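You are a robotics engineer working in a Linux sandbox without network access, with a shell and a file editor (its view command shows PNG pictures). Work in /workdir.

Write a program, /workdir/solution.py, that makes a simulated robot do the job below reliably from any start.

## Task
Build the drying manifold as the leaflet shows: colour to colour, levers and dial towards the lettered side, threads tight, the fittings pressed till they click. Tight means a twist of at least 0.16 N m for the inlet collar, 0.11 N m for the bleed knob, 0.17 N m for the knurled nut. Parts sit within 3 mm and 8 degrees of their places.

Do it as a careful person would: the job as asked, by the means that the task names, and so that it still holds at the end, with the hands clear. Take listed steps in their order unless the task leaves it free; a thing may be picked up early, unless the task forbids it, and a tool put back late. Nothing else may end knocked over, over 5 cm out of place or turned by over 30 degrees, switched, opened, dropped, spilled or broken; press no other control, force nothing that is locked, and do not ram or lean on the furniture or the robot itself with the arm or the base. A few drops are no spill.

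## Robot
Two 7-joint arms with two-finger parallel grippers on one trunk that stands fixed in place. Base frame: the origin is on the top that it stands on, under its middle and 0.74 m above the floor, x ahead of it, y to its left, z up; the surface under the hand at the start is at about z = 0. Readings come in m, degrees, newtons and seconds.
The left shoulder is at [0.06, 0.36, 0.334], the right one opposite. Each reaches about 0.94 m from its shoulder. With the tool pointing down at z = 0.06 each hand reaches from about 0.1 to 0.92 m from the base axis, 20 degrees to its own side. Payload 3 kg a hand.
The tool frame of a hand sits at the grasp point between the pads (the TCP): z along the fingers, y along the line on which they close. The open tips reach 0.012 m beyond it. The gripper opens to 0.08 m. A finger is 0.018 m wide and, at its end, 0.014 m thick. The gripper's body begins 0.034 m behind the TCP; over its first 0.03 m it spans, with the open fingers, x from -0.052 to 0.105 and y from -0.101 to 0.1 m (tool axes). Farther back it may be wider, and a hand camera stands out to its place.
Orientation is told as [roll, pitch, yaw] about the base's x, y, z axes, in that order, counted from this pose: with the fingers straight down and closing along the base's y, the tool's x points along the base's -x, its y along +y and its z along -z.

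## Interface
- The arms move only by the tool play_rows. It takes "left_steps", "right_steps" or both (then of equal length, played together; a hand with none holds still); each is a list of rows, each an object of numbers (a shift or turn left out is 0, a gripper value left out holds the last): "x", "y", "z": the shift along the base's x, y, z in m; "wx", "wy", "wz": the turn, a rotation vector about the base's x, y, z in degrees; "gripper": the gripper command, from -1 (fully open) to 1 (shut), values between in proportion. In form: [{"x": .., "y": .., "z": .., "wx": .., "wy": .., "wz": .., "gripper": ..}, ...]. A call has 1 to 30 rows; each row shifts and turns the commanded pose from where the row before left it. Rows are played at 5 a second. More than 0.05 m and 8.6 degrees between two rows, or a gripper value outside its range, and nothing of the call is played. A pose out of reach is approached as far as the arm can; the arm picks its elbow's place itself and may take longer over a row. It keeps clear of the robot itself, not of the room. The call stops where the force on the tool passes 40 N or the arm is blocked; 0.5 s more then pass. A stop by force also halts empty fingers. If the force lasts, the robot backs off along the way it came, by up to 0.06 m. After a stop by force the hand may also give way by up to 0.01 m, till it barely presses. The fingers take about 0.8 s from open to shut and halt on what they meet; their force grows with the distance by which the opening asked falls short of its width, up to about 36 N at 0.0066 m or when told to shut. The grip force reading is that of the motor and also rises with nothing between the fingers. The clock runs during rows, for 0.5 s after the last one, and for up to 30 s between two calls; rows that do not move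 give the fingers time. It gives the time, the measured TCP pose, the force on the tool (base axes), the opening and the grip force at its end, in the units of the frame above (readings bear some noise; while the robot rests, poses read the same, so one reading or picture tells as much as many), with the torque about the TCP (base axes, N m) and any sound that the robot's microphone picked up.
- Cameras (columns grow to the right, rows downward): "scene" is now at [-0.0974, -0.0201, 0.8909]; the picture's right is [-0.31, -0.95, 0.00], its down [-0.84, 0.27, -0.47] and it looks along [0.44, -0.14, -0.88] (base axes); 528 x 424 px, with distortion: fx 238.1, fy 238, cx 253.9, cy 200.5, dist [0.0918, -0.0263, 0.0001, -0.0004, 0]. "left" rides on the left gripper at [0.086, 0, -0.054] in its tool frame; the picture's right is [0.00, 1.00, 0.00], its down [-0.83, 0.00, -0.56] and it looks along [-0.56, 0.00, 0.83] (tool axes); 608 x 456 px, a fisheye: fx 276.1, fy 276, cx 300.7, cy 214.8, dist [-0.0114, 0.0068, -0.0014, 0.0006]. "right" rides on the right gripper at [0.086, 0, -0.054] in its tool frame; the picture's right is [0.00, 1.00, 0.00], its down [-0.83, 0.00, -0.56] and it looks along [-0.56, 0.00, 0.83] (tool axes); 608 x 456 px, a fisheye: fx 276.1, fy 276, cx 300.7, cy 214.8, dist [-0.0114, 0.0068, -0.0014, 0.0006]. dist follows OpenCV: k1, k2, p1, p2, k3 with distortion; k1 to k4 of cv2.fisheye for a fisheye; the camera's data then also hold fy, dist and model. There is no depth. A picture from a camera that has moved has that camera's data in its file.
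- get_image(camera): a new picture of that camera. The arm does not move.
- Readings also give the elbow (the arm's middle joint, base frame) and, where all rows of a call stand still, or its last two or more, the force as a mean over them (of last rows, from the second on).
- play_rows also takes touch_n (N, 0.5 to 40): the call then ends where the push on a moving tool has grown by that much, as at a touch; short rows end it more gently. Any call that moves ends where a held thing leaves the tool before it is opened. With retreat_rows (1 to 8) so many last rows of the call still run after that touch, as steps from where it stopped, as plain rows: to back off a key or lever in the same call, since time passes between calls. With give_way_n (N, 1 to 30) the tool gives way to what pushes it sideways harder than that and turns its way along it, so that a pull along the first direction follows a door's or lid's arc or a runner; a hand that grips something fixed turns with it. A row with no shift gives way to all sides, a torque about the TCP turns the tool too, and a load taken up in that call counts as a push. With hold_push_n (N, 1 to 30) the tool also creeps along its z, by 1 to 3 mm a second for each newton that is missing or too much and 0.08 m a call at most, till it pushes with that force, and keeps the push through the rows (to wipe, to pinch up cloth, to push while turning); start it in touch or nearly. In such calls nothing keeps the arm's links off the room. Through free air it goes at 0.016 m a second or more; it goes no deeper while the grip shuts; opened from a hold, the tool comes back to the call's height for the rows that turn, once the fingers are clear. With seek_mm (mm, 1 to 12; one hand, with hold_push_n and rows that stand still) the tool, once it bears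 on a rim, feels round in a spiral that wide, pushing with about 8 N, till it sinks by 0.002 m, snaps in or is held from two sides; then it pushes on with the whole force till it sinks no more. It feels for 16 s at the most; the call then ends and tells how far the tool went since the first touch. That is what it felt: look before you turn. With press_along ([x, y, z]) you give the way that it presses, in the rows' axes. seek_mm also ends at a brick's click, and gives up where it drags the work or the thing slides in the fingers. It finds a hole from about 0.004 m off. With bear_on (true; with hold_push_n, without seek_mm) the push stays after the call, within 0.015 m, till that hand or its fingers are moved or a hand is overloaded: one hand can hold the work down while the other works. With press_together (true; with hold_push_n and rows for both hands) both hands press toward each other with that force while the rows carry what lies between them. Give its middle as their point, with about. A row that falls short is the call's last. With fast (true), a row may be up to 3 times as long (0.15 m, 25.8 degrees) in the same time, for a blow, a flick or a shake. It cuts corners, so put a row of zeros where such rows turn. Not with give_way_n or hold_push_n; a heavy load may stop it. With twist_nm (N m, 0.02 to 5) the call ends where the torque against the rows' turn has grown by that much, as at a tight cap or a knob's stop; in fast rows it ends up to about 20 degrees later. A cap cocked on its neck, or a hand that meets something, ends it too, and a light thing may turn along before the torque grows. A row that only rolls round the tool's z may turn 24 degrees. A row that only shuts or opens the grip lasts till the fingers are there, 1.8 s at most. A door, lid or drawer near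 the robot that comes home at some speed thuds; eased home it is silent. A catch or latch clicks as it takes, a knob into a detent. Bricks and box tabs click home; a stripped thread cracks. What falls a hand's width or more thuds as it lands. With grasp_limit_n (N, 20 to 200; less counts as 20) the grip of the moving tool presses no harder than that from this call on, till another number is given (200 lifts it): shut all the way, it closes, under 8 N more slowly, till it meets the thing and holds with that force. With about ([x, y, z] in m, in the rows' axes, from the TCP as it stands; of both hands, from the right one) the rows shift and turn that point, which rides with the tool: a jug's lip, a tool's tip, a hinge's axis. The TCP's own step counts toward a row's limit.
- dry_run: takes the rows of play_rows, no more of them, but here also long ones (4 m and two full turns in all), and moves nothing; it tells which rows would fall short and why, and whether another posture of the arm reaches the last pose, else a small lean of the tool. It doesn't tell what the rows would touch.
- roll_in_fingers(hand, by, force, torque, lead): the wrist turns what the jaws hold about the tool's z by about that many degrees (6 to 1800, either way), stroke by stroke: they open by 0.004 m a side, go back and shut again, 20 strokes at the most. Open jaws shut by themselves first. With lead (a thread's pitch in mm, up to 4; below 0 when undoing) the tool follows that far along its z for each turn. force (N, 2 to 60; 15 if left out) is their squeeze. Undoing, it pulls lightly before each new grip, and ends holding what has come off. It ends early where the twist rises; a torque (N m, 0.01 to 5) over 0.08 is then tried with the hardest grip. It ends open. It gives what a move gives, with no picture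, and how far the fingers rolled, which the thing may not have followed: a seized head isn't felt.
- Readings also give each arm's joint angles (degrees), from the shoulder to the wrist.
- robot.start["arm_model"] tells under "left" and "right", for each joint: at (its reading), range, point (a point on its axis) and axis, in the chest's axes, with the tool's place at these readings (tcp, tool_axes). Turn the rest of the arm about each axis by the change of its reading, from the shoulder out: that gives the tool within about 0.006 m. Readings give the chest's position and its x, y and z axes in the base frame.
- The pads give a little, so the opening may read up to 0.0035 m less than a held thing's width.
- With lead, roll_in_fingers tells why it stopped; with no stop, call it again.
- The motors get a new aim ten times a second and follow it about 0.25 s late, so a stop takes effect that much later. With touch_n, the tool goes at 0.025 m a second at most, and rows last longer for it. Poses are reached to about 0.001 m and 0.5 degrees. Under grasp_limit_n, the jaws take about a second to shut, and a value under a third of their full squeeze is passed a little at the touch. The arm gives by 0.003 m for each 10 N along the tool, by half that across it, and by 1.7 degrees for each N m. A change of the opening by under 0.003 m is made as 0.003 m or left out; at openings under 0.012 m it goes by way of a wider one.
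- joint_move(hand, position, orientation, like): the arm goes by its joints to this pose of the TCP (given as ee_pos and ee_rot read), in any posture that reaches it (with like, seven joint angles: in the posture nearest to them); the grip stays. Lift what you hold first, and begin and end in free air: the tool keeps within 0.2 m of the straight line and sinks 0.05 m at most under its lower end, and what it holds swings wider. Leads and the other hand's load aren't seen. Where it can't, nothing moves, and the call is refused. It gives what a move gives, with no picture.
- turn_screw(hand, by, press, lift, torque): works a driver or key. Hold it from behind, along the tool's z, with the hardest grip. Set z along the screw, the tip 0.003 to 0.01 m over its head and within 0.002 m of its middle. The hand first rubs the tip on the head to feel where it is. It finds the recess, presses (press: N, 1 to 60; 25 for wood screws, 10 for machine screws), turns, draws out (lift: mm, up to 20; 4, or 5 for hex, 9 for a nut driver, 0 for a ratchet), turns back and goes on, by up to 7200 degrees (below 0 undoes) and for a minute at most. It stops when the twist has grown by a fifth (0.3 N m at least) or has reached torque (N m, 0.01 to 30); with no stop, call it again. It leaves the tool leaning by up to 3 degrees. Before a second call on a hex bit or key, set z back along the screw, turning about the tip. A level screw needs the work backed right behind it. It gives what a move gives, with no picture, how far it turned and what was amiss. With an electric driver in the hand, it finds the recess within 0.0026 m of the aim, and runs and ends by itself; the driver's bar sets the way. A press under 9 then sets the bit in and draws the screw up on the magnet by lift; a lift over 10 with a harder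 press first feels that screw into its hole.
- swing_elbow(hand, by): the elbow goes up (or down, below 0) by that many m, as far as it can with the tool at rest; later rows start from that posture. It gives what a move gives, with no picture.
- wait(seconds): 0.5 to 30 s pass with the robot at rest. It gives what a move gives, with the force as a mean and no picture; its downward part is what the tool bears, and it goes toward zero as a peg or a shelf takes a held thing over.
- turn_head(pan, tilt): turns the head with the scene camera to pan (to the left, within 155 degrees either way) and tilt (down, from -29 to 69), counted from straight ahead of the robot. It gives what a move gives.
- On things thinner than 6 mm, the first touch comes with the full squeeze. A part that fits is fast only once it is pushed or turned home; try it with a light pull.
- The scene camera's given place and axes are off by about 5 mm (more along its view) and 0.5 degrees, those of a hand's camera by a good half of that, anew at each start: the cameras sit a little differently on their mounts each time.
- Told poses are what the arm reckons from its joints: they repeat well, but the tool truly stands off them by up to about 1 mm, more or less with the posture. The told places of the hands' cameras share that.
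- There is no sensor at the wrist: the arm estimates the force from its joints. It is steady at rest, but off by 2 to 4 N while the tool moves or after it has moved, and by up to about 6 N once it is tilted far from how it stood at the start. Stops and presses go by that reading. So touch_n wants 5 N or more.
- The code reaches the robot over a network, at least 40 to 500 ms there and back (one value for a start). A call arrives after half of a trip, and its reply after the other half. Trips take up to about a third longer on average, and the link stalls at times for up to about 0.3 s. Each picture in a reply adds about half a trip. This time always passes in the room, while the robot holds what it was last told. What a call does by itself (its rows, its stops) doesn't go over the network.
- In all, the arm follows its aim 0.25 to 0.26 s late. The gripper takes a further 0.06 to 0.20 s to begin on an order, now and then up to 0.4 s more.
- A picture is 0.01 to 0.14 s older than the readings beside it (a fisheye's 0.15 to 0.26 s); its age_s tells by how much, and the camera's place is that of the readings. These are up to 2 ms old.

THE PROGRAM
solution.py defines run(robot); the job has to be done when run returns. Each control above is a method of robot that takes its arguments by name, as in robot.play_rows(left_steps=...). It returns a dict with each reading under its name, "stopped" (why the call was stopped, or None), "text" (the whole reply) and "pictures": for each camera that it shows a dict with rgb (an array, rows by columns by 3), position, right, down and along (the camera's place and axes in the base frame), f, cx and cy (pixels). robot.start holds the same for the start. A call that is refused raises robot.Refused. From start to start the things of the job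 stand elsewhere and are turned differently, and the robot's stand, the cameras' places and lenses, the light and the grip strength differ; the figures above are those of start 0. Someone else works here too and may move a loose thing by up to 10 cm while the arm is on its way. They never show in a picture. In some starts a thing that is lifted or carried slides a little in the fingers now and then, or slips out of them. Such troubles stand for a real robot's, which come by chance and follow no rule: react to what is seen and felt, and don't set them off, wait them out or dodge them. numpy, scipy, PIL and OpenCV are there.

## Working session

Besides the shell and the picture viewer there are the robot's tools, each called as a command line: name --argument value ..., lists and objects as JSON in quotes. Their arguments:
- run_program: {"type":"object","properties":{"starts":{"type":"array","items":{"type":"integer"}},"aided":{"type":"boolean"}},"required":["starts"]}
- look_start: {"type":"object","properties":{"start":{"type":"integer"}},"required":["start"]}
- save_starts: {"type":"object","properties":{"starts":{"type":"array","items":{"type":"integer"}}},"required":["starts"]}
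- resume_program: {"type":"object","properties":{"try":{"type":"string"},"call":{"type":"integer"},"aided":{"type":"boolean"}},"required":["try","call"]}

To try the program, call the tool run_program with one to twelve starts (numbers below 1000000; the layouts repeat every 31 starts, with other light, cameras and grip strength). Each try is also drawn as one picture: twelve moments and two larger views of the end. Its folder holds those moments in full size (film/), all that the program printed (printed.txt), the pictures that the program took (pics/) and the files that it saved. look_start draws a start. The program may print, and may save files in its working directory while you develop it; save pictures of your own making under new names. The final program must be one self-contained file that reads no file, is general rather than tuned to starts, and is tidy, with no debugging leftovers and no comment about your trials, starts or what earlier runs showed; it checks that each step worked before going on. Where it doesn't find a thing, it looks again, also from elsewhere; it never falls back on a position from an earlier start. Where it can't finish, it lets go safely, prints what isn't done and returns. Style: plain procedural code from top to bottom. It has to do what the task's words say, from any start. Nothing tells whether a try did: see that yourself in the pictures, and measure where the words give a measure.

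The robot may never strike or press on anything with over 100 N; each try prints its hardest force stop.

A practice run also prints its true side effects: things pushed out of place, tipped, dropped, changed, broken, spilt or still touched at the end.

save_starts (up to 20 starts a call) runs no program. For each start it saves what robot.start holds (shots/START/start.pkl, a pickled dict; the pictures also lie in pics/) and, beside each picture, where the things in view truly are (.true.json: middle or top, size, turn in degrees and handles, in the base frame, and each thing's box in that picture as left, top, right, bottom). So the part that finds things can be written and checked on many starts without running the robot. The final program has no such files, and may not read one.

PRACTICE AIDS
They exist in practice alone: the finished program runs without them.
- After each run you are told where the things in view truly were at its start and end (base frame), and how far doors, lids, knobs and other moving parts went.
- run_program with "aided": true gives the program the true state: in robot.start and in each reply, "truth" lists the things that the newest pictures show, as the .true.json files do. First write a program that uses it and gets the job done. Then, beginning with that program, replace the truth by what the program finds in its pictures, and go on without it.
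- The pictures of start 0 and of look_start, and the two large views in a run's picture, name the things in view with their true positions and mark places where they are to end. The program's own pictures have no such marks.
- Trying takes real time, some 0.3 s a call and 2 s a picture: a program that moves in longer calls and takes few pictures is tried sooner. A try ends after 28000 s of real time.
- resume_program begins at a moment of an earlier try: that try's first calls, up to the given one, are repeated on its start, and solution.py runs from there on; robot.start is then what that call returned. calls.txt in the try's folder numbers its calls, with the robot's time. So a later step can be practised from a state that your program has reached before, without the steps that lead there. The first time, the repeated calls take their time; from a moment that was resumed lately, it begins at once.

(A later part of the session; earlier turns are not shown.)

run_program --starts '[4,68,73,74,75,76,77,78,79,81,82,84]' --aided true

```text
start 4: the program ran to its end; ended at 2506 s after 1264 calls; force stops 2, the hardest at 40 N; side effects: none; picture: runs/024_start4/film.png
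truly, at the start (base frame, m): manifold block middle [0.405, -0.18, 0.04], turned -90.0 degrees; pleated filter middle [0.441, 0.01, 0.03], turned -104.0 degrees; hanging eye middle [0.258, -0.18, 0.037], turned -90.0 degrees; inlet collar middle [0.569, 0.105, 0.025], turned -115.0 degrees; knurled nut middle [0.174, -0.113, 0.013], turned -102.0 degrees; knurled nut middle [0.189, -0.241, 0.019], turned 150.0 degrees; bleed knob middle [0.338, -0.474, 0.026], turned -90.0 degrees; pressure gauge middle [0.393, -0.422, 0.045], turned -90.0 degrees; blanking stopper middle [0.24, 0.088, 0.019], turned -123.0 degrees; blanking stopper middle [0.425, 0.097, 0.019], turned -88.0 degrees; red valve middle [0.312, -0.1, 0.017], turned 20.0 degrees; blue valve middle [0.495, -0.056, 0.017], turned 151.0 degrees; yellow valve middle [0.282, -0.019, 0.017], turned 14.0 degrees; green valve middle [0.497, 0.018, 0.017], turned 69.0 degrees; red hose tail middle [0.502, -0.246, 0.018], turned 115.0 degrees; blue hose tail middle [0.463, -0.466, 0.018], turned -27.0 degrees
truly, at the end (base frame, m): manifold block middle [0.405, -0.178, 0.04], turned -91.0 degrees; hanging eye middle [0.433, -0.17, 0.077], turned -91.0 degrees; inlet collar middle [0.435, -0.066, 0.074], turned -81.0 degrees; knurled nut middle [0.432, -0.212, 0.064], turned -21.0 degrees; knurled nut middle [0.434, -0.128, 0.064], turned 72.0 degrees; bleed knob middle [0.43, -0.304, 0.05], turned -103.0 degrees; pressure gauge middle [0.431, -0.256, 0.069], turned -91.0 degrees; blanking stopper middle [0.367, -0.153, 0.05], turned -105.0 degrees; blanking stopper middle [0.365, -0.249, 0.05], turned -80.0 degrees; red valve middle [0.365, -0.057, 0.06], turned -85.0 degrees; blue valve middle [0.364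, -0.105, 0.06], turned -91.0 degrees; yellow valve middle [0.362, -0.201, 0.06], turned -88.0 degrees; green valve middle [0.361, -0.297, 0.061], turned -91.0 degrees; red hose tail middle [0.368, -0.056, 0.095], turned 123.0 degrees; blue hose tail middle [0.369, -0.105, 0.094], turned 120.0 degrees; yellow hose tail middle [0.366, -0.201, 0.094], turned -68.0 degrees
nut: stopped on the way
knob: the fingers did not close on it
blue tail: the other hand did not close on it
The manifold is built.

start 68: the program ran to its end; ended at 2421 s after 940 calls; force stops 0; side effects: none; picture: runs/024_start68/film.png
truly, at the start (base frame, m): manifold block middle [0.405, -0.28, 0.04], turned -90.0 degrees; pleated filter middle [0.587, 0.009, 0.021], turned 100.0 degrees; hanging eye middle [0.266, -0.346, 0.037], turned 173.0 degrees; inlet collar middle [0.473, 0.005, 0.034], turned -90.0 degrees; knurled nut middle [0.241, -0.503, 0.019], turned -15.0 degrees; knurled nut middle [0.144, -0.435, 0.01], turned 110.0 degrees; bleed knob middle [0.338, -0.574, 0.026], turned -90.0 degrees; pressure gauge middle [0.498, -0.489, 0.018], turned 95.0 degrees; blanking stopper middle [0.235, 0.003, 0.019], turned 114.0 degrees; blanking stopper middle [0.545, -0.044, 0.01], turned 50.0 degrees; red valve middle [0.261, -0.052, 0.017], turned 43.0 degrees; blue valve middle [0.465, -0.092, 0.017], turned -72.0 degrees; yellow valve middle [0.271, -0.253, 0.017], turned -71.0 degrees; green valve middle [0.389, -0.094, 0.036], turned -90.0 degrees; red hose tail middle [0.393, -0.574, 0.035], turned -90.0 degrees; blue hose tail middle [0.338, -0.47, 0.035], turned -90.0 degrees
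truly, at the end (base frame, m): manifold block middle [0.405, -0.28, 0.04], turned -90.0 degrees; pleated filter middle [0.433, -0.169, 0.054], turned -93.0 degrees; hanging eye middle [0.433, -0.273, 0.077], turned 90.0 degrees; inlet collar middle [0.433, -0.168, 0.074], turned -91.0 degrees; knurled nut middle [0.241, -0.503, 0.019], turned -16.0 degrees; knurled nut middle [0.144, -0.435, 0.01], turned 110.0 degrees; bleed knob middle [0.215, -0.03, 0.022], turned -45.0 degrees; pressure gauge middle [0.285, -0.156, 0.018], turned 50.0 degrees; blanking stopper middle [0.234, 0.004, 0.019], turned 148.0 degrees; blanking stopper middle [0.576, -0.011, 0.01], turned -132.0 degrees; red valve middle [0.261, -0.052, 0.017], turned 43.0 degrees; blue valve middle [0.465, -0.092, 0.017], turned -71.0 degrees; yellow valve middle [0.271, -0.253, 0.017], turned -71.0 degrees; green valve middle [0.389, -0.094, 0.036], turned -90.0 degrees; red hose tail middle [0.236, -0.121, 0.032], turned -135.0 degrees; blue hose tail middle [0.279, 0.0, 0.032], turned -67.0 degrees
nut: not found
nut: not found
nut: not found
nut: not found
nut: not found
nut: not found
nut: not found
Not done: nut, nut, knob, gauge, stopper, stopper, red valve, blue valve, yellow valve, green valve, red tail, blue tail, yellow tail, green tail

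start 73: the program ran to its end; ended at 2534 s after 1272 calls; force stops 1, the hardest at 40 N; side effects: none; picture: runs/024_start73/film.png
truly, at the start (base frame, m): manifold block middle [0.405, -0.18, 0.04], turned -90.0 degrees; pleated filter middle [0.59, 0.068, 0.021], turned -91.0 degrees; hanging eye middle [0.227, 0.049, 0.037], turned -84.0 degrees; inlet collar middle [0.473, 0.105, 0.034], turned -90.0 degrees; knurled nut middle [0.166, -0.153, 0.01], turned -18.0 degrees; knurled nut middle [0.21, -0.069, 0.019], turned -21.0 degrees; bleed knob middle [0.448, -0.479, 0.022], turned 155.0 degrees; pressure gauge middle [0.503, -0.146, 0.018], turned -77.0 degrees; blanking stopper middle [0.279, 0.041, 0.019], turned -171.0 degrees; blanking stopper middle [0.555, 0.117, 0.01], turned 78.0 degrees; red valve middle [0.285, 0.082, 0.017], turned 6.0 degrees; blue valve middle [0.389, 0.11, 0.036], turned -90.0 degrees; yellow valve middle [0.302, -0.02, 0.018], turned -19.0 degrees; green valve middle [0.473, 0.039, 0.017], turned -113.0 degrees; red hose tail middle [0.393, -0.474, 0.035], turned -90.0 degrees; blue hose tail middle [0.338, -0.37, 0.035], turned -90.0 degrees
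truly, at the end (base frame, m): manifold block middle [0.405, -0.18, 0.04], turned -91.0 degrees; hanging eye middle [0.433, -0.172, 0.077], turned -91.0 degrees; inlet collar middle [0.436, -0.069, 0.074], turned -83.0 degrees; knurled nut middle [0.433, -0.214, 0.064], turned -108.0 degrees; knurled nut middle [0.434, -0.131, 0.064], turned -138.0 degrees; bleed knob middle [0.431, -0.306, 0.05], turned -174.0 degrees; pressure gauge middle [0.432, -0.258, 0.069], turned -91.0 degrees; blanking stopper middle [0.366, -0.251, 0.05], turned -83.0 degrees; blanking stopper middle [0.368, -0.155, 0.05], turned -102.0 degrees; red valve middle [0.366, -0.06, 0.06], turned -80.0 degrees; blue valve middle [0.365, -0.107, 0.06], turned -89.0 degrees; yellow valve middle [0.363, -0.203, 0.06], turned -89.0 degrees; green valve middle [0.361, -0.299, 0.06], turned -92.0 degrees; red hose tail middle [0.37, -0.059, 0.094], turned -93.0 degrees; blue hose tail middle [0.369, -0.107, 0.094], turned -78.0 degrees; yellow hose tail middle [0.368, -0.203, 0.094], turned -57.0 degrees
knob: the fingers did not close on it
gauge: stopped on the way
red valve: it has turned in the fingers
The manifold is built.

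start 74: the program ran to its end; ended at 1701 s after 859 calls; force stops 0; side effects: none; picture: runs/024_start74/film.png
truly, at the start (base frame, m): manifold block middle [0.405, -0.18, 0.04], turned -90.0 degrees; pleated filter middle [0.478, 0.025, 0.03], turned -90.0 degrees; hanging eye middle [0.274, -0.137, 0.037], turned 131.0 degrees; inlet collar middle [0.604, 0.102, 0.025], turned -176.0 degrees; knurled nut middle [0.248, -0.023, 0.019], turned 18.0 degrees; knurled nut middle [0.243, -0.327, 0.019], turned 82.0 degrees; bleed knob middle [0.338, -0.474, 0.026], turned -90.0 degrees; pressure gauge middle [0.47, -0.467, 0.018], turned 128.0 degrees; blanking stopper middle [0.221, 0.05, 0.019], turned -117.0 degrees; blanking stopper middle [0.393, 0.058, 0.026], turned -90.0 degrees; red valve middle [0.296, 0.026, 0.017], turned -26.0 degrees; blue valve middle [0.389, 0.11, 0.036], turned -90.0 degrees; yellow valve middle [0.221, 0.092, 0.017], turned -122.0 degrees; green valve middle [0.389, 0.006, 0.036], turned -90.0 degrees; red hose tail middle [0.425, -0.482, 0.017], turned 164.0 degrees; blue hose tail middle [0.502, -0.255, 0.017], turned 137.0 degrees
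truly, at the end (base frame, m): manifold block middle [0.382, -0.149, 0.04], turned -92.0 degrees; pleated filter middle [0.413, -0.039, 0.054], turned -89.0 degrees; hanging eye middle [0.41, -0.142, 0.077], turned 88.0 degrees; inlet collar middle [0.414, -0.038, 0.074], turned -122.0 degrees; knurled nut middle [0.412, -0.1, 0.064], turned -117.0 degrees; knurled nut middle [0.409, -0.184, 0.064], turned 88.0 degrees; bleed knob middle [0.321, -0.445, 0.026], turned -89.0 degrees; pressure gauge middle [0.199, -0.032, 0.018], turned -141.0 degrees; blanking stopper middle [0.198, 0.075, 0.019], turned -117.0 degrees; blanking stopper middle [0.371, 0.088, 0.026], turned -89.0 degrees; red valve middle [0.274, 0.054, 0.017], turned -25.0 degrees; blue valve middle [0.367, 0.139, 0.036], turned -90.0 degrees; yellow valve middle [0.197, 0.119, 0.017], turned -118.0 degrees; green valve middle [0.367, 0.035, 0.036], turned -89.0 degrees; red hose tail middle [0.411, -0.465, 0.017], turned -37.0 degrees; blue hose tail middle [0.28, -0.047, 0.018], turned -57.0 degrees
nut: it is not tight
nut: out of reach
nut: the fingers did not close on it
nut: the fingers did not close on it
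nut: the block is not where it was
nut: the fingers did not close on it
nut: the block is not where it was
nut: the block is not where it was
Not done: nut, knob, gauge, stopper, stopper, red valve, blue valve, yellow valve, green valve, red tail, blue tail, yellow tail, green tail

start 75: the program ran to its end; ended at 967 s after 556 calls; force stops 0; side effects: none; picture: runs/024_start75/film.png
truly, at the start (base frame, m): manifold block middle [0.405, -0.28, 0.04], turned -90.0 degrees; pleated filter middle [0.57, -0.005, 0.021], turned 4.0 degrees; hanging eye middle [0.258, -0.28, 0.037], turned -90.0 degrees; inlet collar middle [0.473, 0.005, 0.034], turned -90.0 degrees; knurled nut middle [0.202, -0.497, 0.019], turned -175.0 degrees; knurled nut middle [0.251, -0.405, 0.019], turned -75.0 degrees; bleed knob middle [0.338, -0.574, 0.026], turned -90.0 degrees; pressure gauge middle [0.393, -0.522, 0.045], turned -90.0 degrees; blanking stopper middle [0.296, -0.039, 0.019], turned -55.0 degrees; blanking stopper middle [0.494, -0.058, 0.019], turned 176.0 degrees; red valve middle [0.268, -0.09, 0.017], turned 69.0 degrees; blue valve middle [0.389, 0.01, 0.036], turned -90.0 degrees; yellow valve middle [0.221, 0.006, 0.017], turned 105.0 degrees; green valve middle [0.542, 0.028, 0.008], turned -1.0 degrees; red hose tail middle [0.428, -0.493, 0.017], turned -169.0 degrees; blue hose tail middle [0.439, -0.572, 0.017], turned -89.0 degrees
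truly, at the end (base frame, m): manifold block middle [0.405, -0.28, 0.04], turned -90.0 degrees; hanging eye middle [0.433, -0.273, 0.077], turned -90.0 degrees; inlet collar middle [0.432, -0.168, 0.074], turned -94.0 degrees; knurled nut middle [0.225, 0.085, 0.01], turned -40.0 degrees; knurled nut middle [0.432, -0.23, 0.064], turned 168.0 degrees; bleed knob middle [0.338, -0.574, 0.026], turned -90.0 degrees; pressure gauge middle [0.393, -0.522, 0.045], turned -90.0 degrees; blanking stopper middle [0.29, -0.03, 0.019], turned 125.0 degrees; blanking stopper middle [0.494, -0.059, 0.019], turned 176.0 degrees; red valve middle [0.251, -0.138, 0.017], turned 69.0 degrees; blue valve middle [0.39, 0.011, 0.036], turned -96.0 degrees; yellow valve middle [0.221, 0.006, 0.017], turned 106.0 degrees; green valve middle [0.542, 0.028, 0.008], turned -1.0 degrees; red hose tail middle [0.36, -0.012, 0.034], turned 156.0 degrees; blue hose tail middle [0.439, -0.572, 0.018], turned -89.0 degrees; yellow hose tail middle [0.502, -0.373, 0.018], turned 106.0 degrees
red tail: stopped on the way
nut: the arm cannot rise
nut: the arm cannot rise
nut: the arm cannot rise
nut: the arm cannot rise
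nut: the arm cannot rise
nut: the arm cannot rise
nut: the arm cannot rise
letting go: the arm cannot rise
letting go: the arm cannot rise
letting go: the arm cannot rise
letting go: the arm cannot rise
letting go: the arm cannot rise
letting go: the arm cannot rise
Not done: nut, knob, gauge, stopper, stopper, red valve, blue valve, yellow valve, green valve, red tail, blue tail, yellow tail, green tail

start 76: the program ran to its end; ended at 2246 s after 1033 calls; force stops 0; side effects: none; picture: runs/024_start76/film.png
truly, at the start (base frame, m): manifold block middle [0.405, 0.12, 0.04], turned -90.0 degrees; pleated filter middle [0.493, 0.343, 0.03], turned 15.0 degrees; hanging eye middle [0.275, 0.203, 0.037], turned 79.0 degrees; inlet collar middle [0.473, 0.405, 0.034], turned -90.0 degrees; knurled nut middle [0.109, 0.063, 0.01], turned -41.0 degrees; knurled nut middle [0.215, 0.037, 0.019], turned -41.0 degrees; bleed knob middle [0.44, -0.073, 0.022], turned -171.0 degrees; pressure gauge middle [0.488, -0.17, 0.018], turned -65.0 degrees; blanking stopper middle [0.279, 0.397, 0.019], turned -178.0 degrees; blanking stopper middle [0.574, 0.364, 0.01], turned -174.0 degrees; red valve middle [0.327, 0.358, 0.036], turned -90.0 degrees; blue valve middle [0.389, 0.41, 0.036], turned -90.0 degrees; yellow valve middle [0.327, 0.306, 0.036], turned -90.0 degrees; green valve middle [0.553, 0.415, 0.014], turned 133.0 degrees; red hose tail middle [0.393, -0.174, 0.035], turned -90.0 degrees; blue hose tail middle [0.444, -0.179, 0.017], turned -142.0 degrees
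truly, at the end (base frame, m): manifold block middle [0.404, 0.12, 0.04], turned -90.0 degrees; hanging eye middle [0.432, 0.128, 0.077], turned 90.0 degrees; inlet collar middle [0.432, 0.232, 0.074], turned -68.0 degrees; knurled nut middle [0.432, 0.086, 0.064], turned -39.0 degrees; knurled nut middle [0.432, 0.17, 0.064], turned 14.0 degrees; bleed knob middle [0.432, -0.006, 0.05], turned -128.0 degrees; pressure gauge middle [0.432, 0.042, 0.069], turned -90.0 degrees; blanking stopper middle [0.366, 0.049, 0.05], turned -127.0 degrees; blanking stopper middle [0.366, 0.145, 0.05], turned -102.0 degrees; red valve middle [0.363, 0.241, 0.06], turned -92.0 degrees; blue valve middle [0.362, 0.193, 0.06], turned -87.0 degrees; yellow valve middle [0.362, 0.096, 0.06], turned -90.0 degrees; green valve middle [0.362, 0.001, 0.06], turned -92.0 degrees; red hose tail middle [0.367, 0.24, 0.094], turned -87.0 degrees; blue hose tail middle [0.366, 0.194, 0.094], turned -82.0 degrees; yellow hose tail middle [0.366, 0.095, 0.094], turned -81.0 degrees
stopper: it left the fingers
The manifold is built.

start 77: the program ran to its end; ended at 3853 s after 1720 calls; force stops 0; side effects: none; picture: runs/024_start77/film.png
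truly, at the start (base frame, m): manifold block middle [0.405, -0.18, 0.04], turned -90.0 degrees; pleated filter middle [0.469, 0.064, 0.03], turned -152.0 degrees; hanging eye middle [0.279, -0.205, 0.037], turned -117.0 degrees; inlet collar middle [0.643, 0.093, 0.025], turned 37.0 degrees; knurled nut middle [0.208, -0.277, 0.019], turned -112.0 degrees; knurled nut middle [0.194, -0.384, 0.019], turned 146.0 degrees; bleed knob middle [0.338, -0.474, 0.026], turned -90.0 degrees; pressure gauge middle [0.493, -0.37, 0.018], turned -77.0 degrees; blanking stopper middle [0.25, 0.111, 0.019], turned -179.0 degrees; blanking stopper middle [0.476, 0.13, 0.019], turned -176.0 degrees; red valve middle [0.253, -0.012, 0.017], turned -135.0 degrees; blue valve middle [0.508, -0.117, 0.017], turned -86.0 degrees; yellow valve middle [0.244, 0.071, 0.017], turned 28.0 degrees; green valve middle [0.389, 0.006, 0.036], turned -90.0 degrees; red hose tail middle [0.431, -0.394, 0.018], turned 135.0 degrees; blue hose tail middle [0.338, -0.37, 0.035], turned -90.0 degrees
truly, at the end (base frame, m): manifold block middle [0.399, -0.176, 0.04], turned -92.0 degrees; hanging eye middle [0.428, -0.168, 0.077], turned -91.0 degrees; inlet collar middle [0.43, -0.065, 0.074], turned 134.0 degrees; knurled nut middle [0.428, -0.127, 0.064], turned -138.0 degrees; knurled nut middle [0.426, -0.211, 0.064], turned 138.0 degrees; bleed knob middle [0.424, -0.303, 0.05], turned -101.0 degrees; pressure gauge middle [0.425, -0.255, 0.069], turned -91.0 degrees; blanking stopper middle [0.359, -0.247, 0.05], turned -105.0 degrees; blanking stopper middle [0.362, -0.151, 0.05], turned -107.0 degrees; red valve middle [0.36, -0.055, 0.06], turned -92.0 degrees; blue valve middle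 [0.359, -0.103, 0.06], turned -91.0 degrees; yellow valve middle [0.356, -0.199, 0.06], turned -91.0 degrees; green valve middle [0.354, -0.295, 0.06], turned -91.0 degrees; red hose tail middle [0.364, -0.055, 0.094], turned -148.0 degrees; blue hose tail middle [0.363, -0.103, 0.094], turned -92.0 degrees; yellow hose tail middle [0.36, -0.199, 0.094], turned -104.0 degrees
red tail: it is no longer there
nut: it is not tight
nut: the fingers did not close on it
stopper: it left the fingers
green valve: it does not face the lettered side
green valve: it does not face the lettered side
red tail: the other hand did not close on it
The manifold is built.

start 78: the program ran to its end; ended at 2513 s after 1250 calls; force stops 1, the hardest at 42 N; side effects: none; picture: runs/024_start78/film.png
truly, at the start (base frame, m): manifold block middle [0.405, -0.18, 0.04], turned -90.0 degrees; pleated filter middle [0.5, -0.041, 0.03], turned 0.0 degrees; hanging eye middle [0.308, -0.197, 0.037], turned -91.0 degrees; inlet collar middle [0.473, 0.105, 0.034], turned -90.0 degrees; knurled nut middle [0.24, -0.173, 0.019], turned -155.0 degrees; knurled nut middle [0.147, -0.13, 0.01], turned -171.0 degrees; bleed knob middle [0.452, -0.482, 0.022], turned 157.0 degrees; pressure gauge middle [0.474, -0.419, 0.018], turned 95.0 degrees; blanking stopper middle [0.221, 0.085, 0.019], turned 161.0 degrees; blanking stopper middle [0.436, 0.021, 0.019], turned 122.0 degrees; red valve middle [0.276, -0.005, 0.017], turned -4.0 degrees; blue valve middle [0.504, -0.12, 0.017], turned -75.0 degrees; yellow valve middle [0.31, -0.077, 0.017], turned 114.0 degrees; green valve middle [0.389, 0.006, 0.036], turned -90.0 degrees; red hose tail middle [0.393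, -0.474, 0.035], turned -90.0 degrees; blue hose tail middle [0.508, -0.248, 0.018], turned -111.0 degrees
truly, at the end (base frame, m): manifold block middle [0.405, -0.179, 0.04], turned -90.0 degrees; pleated filter middle [0.434, -0.068, 0.054], turned 2.0 degrees; hanging eye middle [0.433, -0.172, 0.077], turned -90.0 degrees; inlet collar middle [0.433, -0.067, 0.074], turned -91.0 degrees; knurled nut middle [0.433, -0.129, 0.064], turned 81.0 degrees; knurled nut middle [0.433, -0.213, 0.064], turned 106.0 degrees; bleed knob middle [0.432, -0.305, 0.05], turned -131.0 degrees; pressure gauge middle [0.432, -0.257, 0.069], turned -91.0 degrees; blanking stopper middle [0.366, -0.251, 0.05], turned -88.0 degrees; blanking stopper middle [0.367, -0.155, 0.05], turned -101.0 degrees; red valve middle [0.363, -0.059, 0.06], turned -89.0 degrees; blue valve middle [0.364, -0.107, 0.061], turned -90.0 degrees; yellow valve middle [0.363, -0.203, 0.06], turned -89.0 degrees; green valve middle [0.363, -0.299, 0.06], turned -94.0 degrees; red hose tail middle [0.368, -0.059, 0.094], turned -91.0 degrees; blue hose tail middle [0.369, -0.107, 0.095], turned -64.0 degrees
yellow tail: no hand can get at it
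yellow tail: no hand can get at it
yellow tail: no hand can get at it
yellow tail: no hand can get at it
yellow tail: no hand can get at it
yellow tail: no hand can get at it
yellow tail: no hand can get at it
yellow tail: no hand can get at it
yellow tail: no hand can get at it
yellow tail: no hand can get at it
yellow tail: no hand can get at it
yellow tail: no hand can get at it
yellow tail: no hand can get at it
yellow tail: no hand can get at it
Not done: yellow tail, green tail

start 79: the program ran to its end; ended at 4105 s after 1680 calls; force stops 0; side effects: none; picture: runs/024_start79/film.png
truly, at the start (base frame, m): manifold block middle [0.373, -0.173, 0.04], turned 92.0 degrees; pleated filter middle [0.493, -0.005, 0.03], turned -8.0 degrees; hanging eye middle [0.251, -0.46, 0.037], turned -135.0 degrees; inlet collar middle [0.473, 0.105, 0.034], turned -90.0 degrees; knurled nut middle [0.246, -0.13, 0.019], turned -104.0 degrees; knurled nut middle [0.136, -0.118, 0.01], turned -126.0 degrees; bleed knob middle [0.467, -0.373, 0.022], turned -36.0 degrees; pressure gauge middle [0.481, -0.468, 0.018], turned 142.0 degrees; blanking stopper middle [0.26, 0.094, 0.019], turned 136.0 degrees; blanking stopper middle [0.546, 0.11, 0.01], turned -14.0 degrees; red valve middle [0.256, -0.229, 0.017], turned -169.0 degrees; blue valve middle [0.544, 0.068, 0.01], turned 175.0 degrees; yellow valve middle [0.266, -0.079, 0.017], turned -7.0 degrees; green valve middle [0.389, 0.006, 0.036], turned -90.0 degrees; red hose tail middle [0.422, -0.461, 0.017], turned -169.0 degrees; blue hose tail middle [0.465, -0.268, 0.017], turned 121.0 degrees
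truly, at the end (base frame, m): manifold block middle [0.373, -0.172, 0.04], turned 91.0 degrees; hanging eye middle [0.345, -0.181, 0.077], turned -89.0 degrees; inlet collar middle [0.348, -0.285, 0.074], turned -94.0 degrees; knurled nut middle [0.346, -0.223, 0.064], turned 107.0 degrees; knurled nut middle [0.345, -0.139, 0.064], turned 14.0 degrees; bleed knob middle [0.343, -0.047, 0.05], turned -31.0 degrees; pressure gauge middle [0.344, -0.095, 0.069], turned 91.0 degrees; blanking stopper middle [0.41, -0.1, 0.05], turned -127.0 degrees; blanking stopper middle [0.412, -0.196, 0.05], turned -90.0 degrees; red valve middle [0.418, -0.291, 0.06], turned 92.0 degrees; blue valve middle [0.417, -0.244, 0.06], turned 92.0 degrees; yellow valve middle [0.415, -0.147, 0.06], turned 93.0 degrees; green valve middle [0.413, -0.052, 0.06], turned 88.0 degrees; red hose tail middle [0.414, -0.29, 0.095], turned 104.0 degrees; blue hose tail middle [0.413, -0.244, 0.094], turned 81.0 degrees; yellow hose tail middle [0.374, 0.178, 0.026], turned -31.0 degrees
blue valve: the fingers met something
red tail: no hand can get at it
red tail: no hand can get at it
red tail: no hand can get at it
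red tail: no hand can get at it
nut: the fingers did not close on it
red tail: the fingers met something
red tail: the fingers met something
yellow tail: not found

start 81: the program ran to its end; ended at 4046 s after 1780 calls; force stops 0; side effects: none; picture: runs/024_start81/film.png
truly, at the start (base frame, m): manifold block middle [0.405, 0.02, 0.04], turned -90.0 degrees; pleated filter middle [0.486, 0.32, 0.03], turned -173.0 degrees; hanging eye middle [0.292, -0.267, 0.037], turned 86.0 degrees; inlet collar middle [0.594, 0.286, 0.025], turned -57.0 degrees; knurled nut middle [0.122, -0.074, 0.01], turned 91.0 degrees; knurled nut middle [0.255, 0.041, 0.019], turned 29.0 degrees; bleed knob middle [0.489, -0.251, 0.022], turned -177.0 degrees; pressure gauge middle [0.474, -0.18, 0.018], turned 127.0 degrees; blanking stopper middle [0.271, 0.148, 0.019], turned 107.0 degrees; blanking stopper middle [0.499, 0.242, 0.019], turned -179.0 degrees; red valve middle [0.295, 0.099, 0.017], turned 86.0 degrees; blue valve middle [0.459, 0.265, 0.017], turned 171.0 degrees; yellow valve middle [0.236, 0.278, 0.017], turned -114.0 degrees; green valve middle [0.429, 0.199, 0.018], turned 158.0 degrees; red hose tail middle [0.425, -0.25, 0.017], turned 170.0 degrees; blue hose tail middle [0.338, -0.17, 0.035], turned -90.0 degrees
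truly, at the end (base frame, m): manifold block middle [0.402, 0.021, 0.04], turned -89.0 degrees; pleated filter middle [0.428, 0.133, 0.054], turned -177.0 degrees; hanging eye middle [0.43, 0.029, 0.077], turned 91.0 degrees; inlet collar middle [0.429, 0.133, 0.074], turned -137.0 degrees; knurled nut middle [0.122, -0.074, 0.01], turned 91.0 degrees; knurled nut middle [0.43, 0.071, 0.064], turned 90.0 degrees; bleed knob middle [0.217, 0.016, 0.022], turned -177.0 degrees; pressure gauge middle [0.256, -0.14, 0.018], turned -54.0 degrees; blanking stopper middle [0.271, 0.148, 0.019], turned 107.0 degrees; blanking stopper middle [0.235, -0.082, 0.019], turned -180.0 degrees; red valve middle [0.297, 0.101, 0.017], turned 90.0 degrees; blue valve middle [0.261, -0.02, 0.017], turned -86.0 degrees; yellow valve middle [0.234, 0.278, 0.017], turned -111.0 degrees; green valve middle [0.439, 0.194, 0.017], turned -105.0 degrees; red hose tail middle [0.424, -0.206, 0.017], turned 21.0 degrees; blue hose tail middle [0.308, 0.025, 0.032], turned -90.0 degrees
green valve: it left the fingers
green valve: no hand can get at it
green valve: no hand can get at it
green valve: no hand can get at it
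green valve: no hand can get at it
green valve: no hand can get at it
green valve: no hand can get at it
red tail: the fingers did not close on it
red tail: not found
red tail: not found
red tail: not found
red tail: not found
red tail: not found
red tail: not found
green tail: no hand can get at it
green tail: no hand can get at it
green tail: no hand can get at it
green tail: no hand can get at it
green tail: no hand can get at it
green tail: no hand can get at it
green tail: no hand can get at it
eye: stopped on the way
nut: it is not tight

start 82: the program ran to its end; ended at 2747 s after 1362 calls; force stops 0; side effects: none; picture: runs/024_start82/film.png
truly, at the start (base frame, m): manifold block middle [0.405, -0.18, 0.04], turned -90.0 degrees; pleated filter middle [0.478, 0.025, 0.03], turned -90.0 degrees; hanging eye middle [0.258, -0.18, 0.037], turned -90.0 degrees; inlet collar middle [0.635, 0.08, 0.025], turned 90.0 degrees; knurled nut middle [0.153, -0.129, 0.01], turned 39.0 degrees; knurled nut middle [0.2, -0.402, 0.019], turned 50.0 degrees; bleed knob middle [0.44, -0.375, 0.022], turned 111.0 degrees; pressure gauge middle [0.458, -0.461, 0.018], turned 17.0 degrees; blanking stopper middle [0.254, -0.009, 0.019], turned 109.0 degrees; blanking stopper middle [0.433, 0.033, 0.019], turned 79.0 degrees; red valve middle [0.29, 0.113, 0.017], turned -20.0 degrees; blue valve middle [0.441, 0.12, 0.017], turned -22.0 degrees; yellow valve middle [0.303, -0.143, 0.017], turned -101.0 degrees; green valve middle [0.389, 0.006, 0.036], turned -90.0 degrees; red hose tail middle [0.503, -0.367, 0.018], turned 156.0 degrees; blue hose tail middle [0.426, -0.457, 0.018], turned 74.0 degrees
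truly, at the end (base frame, m): manifold block middle [0.404, -0.179, 0.04], turned -90.0 degrees; hanging eye middle [0.433, -0.172, 0.077], turned -90.0 degrees; inlet collar middle [0.433, -0.067, 0.074], turned 55.0 degrees; knurled nut middle [0.432, -0.213, 0.064], turned -78.0 degrees; knurled nut middle [0.432, -0.129, 0.064], turned 14.0 degrees; bleed knob middle [0.431, -0.305, 0.05], turned 91.0 degrees; pressure gauge middle [0.431, -0.257, 0.069], turned -91.0 degrees; blanking stopper middle [0.366, -0.154, 0.05], turned -99.0 degrees; blanking stopper middle [0.365, -0.25, 0.05], turned -83.0 degrees; red valve middle [0.363, -0.058, 0.06], turned -88.0 degrees; blue valve middle [0.265, 0.009, 0.017], turned -179.0 degrees; yellow valve middle [0.301, -0.144, 0.017], turned -98.0 degrees; green valve middle [0.389, 0.006, 0.036], turned -90.0 degrees; red hose tail middle [0.22, -0.02, 0.017], turned 83.0 degrees; blue hose tail middle [0.287, 0.149, 0.009], turned 92.0 degrees; yellow hose tail middle [0.235, 0.104, 0.018], turned 11.0 degrees
blue tail: no hand can get at it
blue tail: no hand can get at it
blue tail: no hand can get at it
blue tail: no hand can get at it
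filter: it is no longer there
red valve: the fingers met something
red valve: the fingers met something
red valve: the fingers met something
blue valve: the fingers met something
blue valve: the fingers met something
blue valve: the fingers met something
blue valve: the fingers met something
blue valve: the fingers met something
blue valve: the fingers met something
blue valve: the fingers met something
Not done: blue valve, yellow valve, green valve, red tail, blue tail, yellow tail, green tail

start 84: the program ran to its end; ended at 3236 s after 1539 calls; force stops 0; side effects: none; picture: runs/024_start84/film.png
truly, at the start (base frame, m): manifold block middle [0.405, -0.18, 0.04], turned -90.0 degrees; pleated filter middle [0.478, 0.025, 0.03], turned -90.0 degrees; hanging eye middle [0.192, -0.456, 0.037], turned -86.0 degrees; inlet collar middle [0.473, 0.105, 0.034], turned -90.0 degrees; knurled nut middle [0.179, -0.261, 0.01], turned -15.0 degrees; knurled nut middle [0.218, -0.332, 0.019], turned -92.0 degrees; bleed knob middle [0.502, -0.33, 0.022], turned -15.0 degrees; pressure gauge middle [0.393, -0.422, 0.045], turned -90.0 degrees; blanking stopper middle [0.215, 0.052, 0.019], turned 158.0 degrees; blanking stopper middle [0.565, 0.113, 0.01], turned 0.0 degrees; red valve middle [0.291, 0.038, 0.017], turned -170.0 degrees; blue valve middle [0.389, 0.11, 0.036], turned -90.0 degrees; yellow valve middle [0.276, -0.1, 0.017], turned -152.0 degrees; green valve middle [0.389, 0.006, 0.036], turned -90.0 degrees; red hose tail middle [0.473, -0.411, 0.017], turned -147.0 degrees; blue hose tail middle [0.342, -0.508, 0.008], turned -95.0 degrees
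truly, at the end (base frame, m): manifold block middle [0.403, -0.175, 0.04], turned -89.0 degrees; hanging eye middle [0.431, -0.166, 0.077], turned -90.0 degrees; inlet collar middle [0.429, -0.063, 0.074], turned -81.0 degrees; knurled nut middle [0.431, -0.209, 0.064], turned 47.0 degrees; knurled nut middle [0.43, -0.125, 0.064], turned -35.0 degrees; bleed knob middle [0.432, -0.301, 0.05], turned -38.0 degrees; pressure gauge middle [0.431, -0.253, 0.069], turned -90.0 degrees; blanking stopper middle [0.365, -0.248, 0.05], turned -104.0 degrees; blanking stopper middle [0.364, -0.152, 0.05], turned -170.0 degrees; red valve middle [0.359, -0.056, 0.06], turned -89.0 degrees; blue valve middle [0.36, -0.104, 0.06], turned -87.0 degrees; yellow valve middle [0.361, -0.2, 0.06], turned -89.0 degrees; green valve middle [0.362, -0.296, 0.06], turned -91.0 degrees; red hose tail middle [0.363, -0.057, 0.094], turned -104.0 degrees; blue hose tail middle [0.364, -0.104, 0.094], turned -104.0 degrees; yellow hose tail middle [0.364, -0.2, 0.094], turned -80.0 degrees
nut: it is not tight
nut: the fingers did not close on it
green valve: it does not face the lettered side
The manifold is built.
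```

```bash
cd /workdir; for s in 74 77 81 84; do echo "--- $s"; python dev/lg.py 024_start$s | grep -B22 -A12 'nut: it is not tight' | grep -v -E 'joint_move' | awk '/twist/{t=t" "$2; next} /^   tw/&&t!=""{next} {if(t!="")print "  twists"t; t=""; print}' | cut -c1-260; done
```

```text
--- 74
  twists -0.12 -0.09 0.02 0.05 -0.08 -0.13 -0.05 -0.02 -0.13 -0.09
 screwed False rolled 3369
 release rise 1.8
 inspect pic49 0.79 rise 0.7 at [434.1 -129.8 63.2] tilt 0 err [-0.9 0.2 -0.8] tt 0
!! nut: it is not tight
== mount 3 nut call 443 t 889 real 1362
 regain nut askew 0.0 clicked False
 inspect pic51 0.90 rise 1.1 at [435.2 -130.3 63.6] tilt 0 err [0.2 -0.3 -0.4] tt 0
 take nut left top w25 o34 cost 0.0 lean 0
 taken pic52 w23.7
 #459 l row 4: touch p[434.4 -130.2 76.] f[-0.8, -0.5, 1.8] w23.7
 #460 l hp4, give_way_n: 4 p[434.4 -130.2 76.] f[-1.5, -0.2, 3.7] w23.7
   tw 76
  twists 0.29 0.23
 screwed True rolled 3504
--- 77
  twists -0.04 0.01 -0.11 -0.01 0.08 0.04 -0.13 0.06 -0.08 0.12
 screwed False rolled 3306
 release rise 0.6
 inspect pic59 0.45 rise 0.6 at [433.3 -213.5 63.6] tilt 0 err [0.3 0.5 -0.4] tt 0
!! nut: it is not tight
== mount 4 nut call 604 t 1353 real 1862
 regain nut askew 0.0 clicked False
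 inspect pic61 0.89 rise 0.8 at [434. -213.7 63.9] tilt 0 err [1. 0.3 -0.1] tt 0
 take nut left top w25 o34 cost 0.0 lean 0
 taken pic62 w24.1
 #620 l row 3: touch p[433.5 -212.9 76.6] f[0.6, 0.7, 1.3] w24.1
 #621 l hp4, give_way_n: 4 p[433.5 -212.9 76.6] f[-1.4, 3.3, 5.0] w24.1
   tw 77
--- 81
  twists 0.04 0.01 -0.05 0.05 0.10 0.03 0.05 0.07 0.00 0.03
 screwed False rolled 3338
 release rise -1.8
 inspect pic399 0.51 rise 1.6 at [432.5 70.4 63.9] tilt 0 err [0.5 -0.6 -0.1] tt 0
!! nut: it is not tight
== mount 3 nut call 1536 t 3562 real 3341
 regain nut askew 0.0 clicked False
 inspect pic401 0.89 rise 1.2 at [431.8 70.8 63.6] tilt 0 err [-0.2 -0.2 -0.4] tt 0
 take nut right top w25 o34 cost 0.0 lean 0
 taken pic402 w24.2
 #1555 r row 3: touch p[432.1 70.7 76.3] f[1.1, 1.9, 0.1] w24.2
 #1556 r hp4, give_way_n: 4 p[432.1 70.7 76.2] f[-0.6, -0.1, 5.0] w24.2
   tw 75T3
--- 84
  twists 0.14 0.03 0.01 -0.09 0.08 -0.01 -0.02 0.04 -0.01 -0.03
 screwed False rolled 3327
 release rise -2.0
 inspect pic43 0.42 rise 1.6 at [432.4 -128.3 64.] tilt 0 err [0.4 0.7 -0.] tt 0
!! nut: it is not tight
== mount 3 nut call 492 t 1079 real 1595
 regain nut askew 0.0 clicked False
 inspect pic45 0.89 rise 1.5 at [432.4 -128.4 63.8] tilt 0 err [0.4 0.6 -0.2] tt 0
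 take nut right top w25 o34 cost 0.0 lean 0
 taken pic46 w23.8
 #507 r row 3: touch p[432.1 -127.8 76.3] f[-0.6, -0.6, 2.7] w23.8
 #508 r hp4, give_way_n: 4 p[432.1 -127.8 76.3] f[-2.2, 0.1, 2.9] w23.8
   tw 75T3
```

```bash
cd /workdir; ls; ls dev dev/parts; wc -l dev/parts/*
```

```text
dev
pics
runs
shots
solution.py
start0
tab.py
tab2.py
dev:
__pycache__
base.py
build.sh
cache
cal0.py
cal1_left.npy
collect.py
config.py
ed.py
exp1.py
exp2.py
exp_body.py
exp_pinch.py
hooks.py
lg.py
lib.py
main.py
mont.py
mp.py
parts
parts_ctx6
parts_ctx7
t_bench.py
t_cache.py
t_cal.py
t_conf.py
t_find.py
t_hard.py
t_ins.py
t_kit.py
t_plan.py
t_reach.py
t_reach2.py
t_reg.py
t_stuck.py
t_tmp.py

dev/parts:
00_head.py
10_basics.py
15_shapes.py
20_camera.py
30_fit.py
35_bench.py
40_parts.py
50_motion.py
55_look.py
60_plan.py
70_work.py
   21 dev/parts/00_head.py
  151 dev/parts/10_basics.py
  126 dev/parts/15_shapes.py
   97 dev/parts/20_camera.py
  132 dev/parts/30_fit.py
  102 dev/parts/35_bench.py
  165 dev/parts/40_parts.py
  170 dev/parts/50_motion.py
  127 dev/parts/55_look.py
  298 dev/parts/60_plan.py
  387 dev/parts/70_work.py
 1776 total
```

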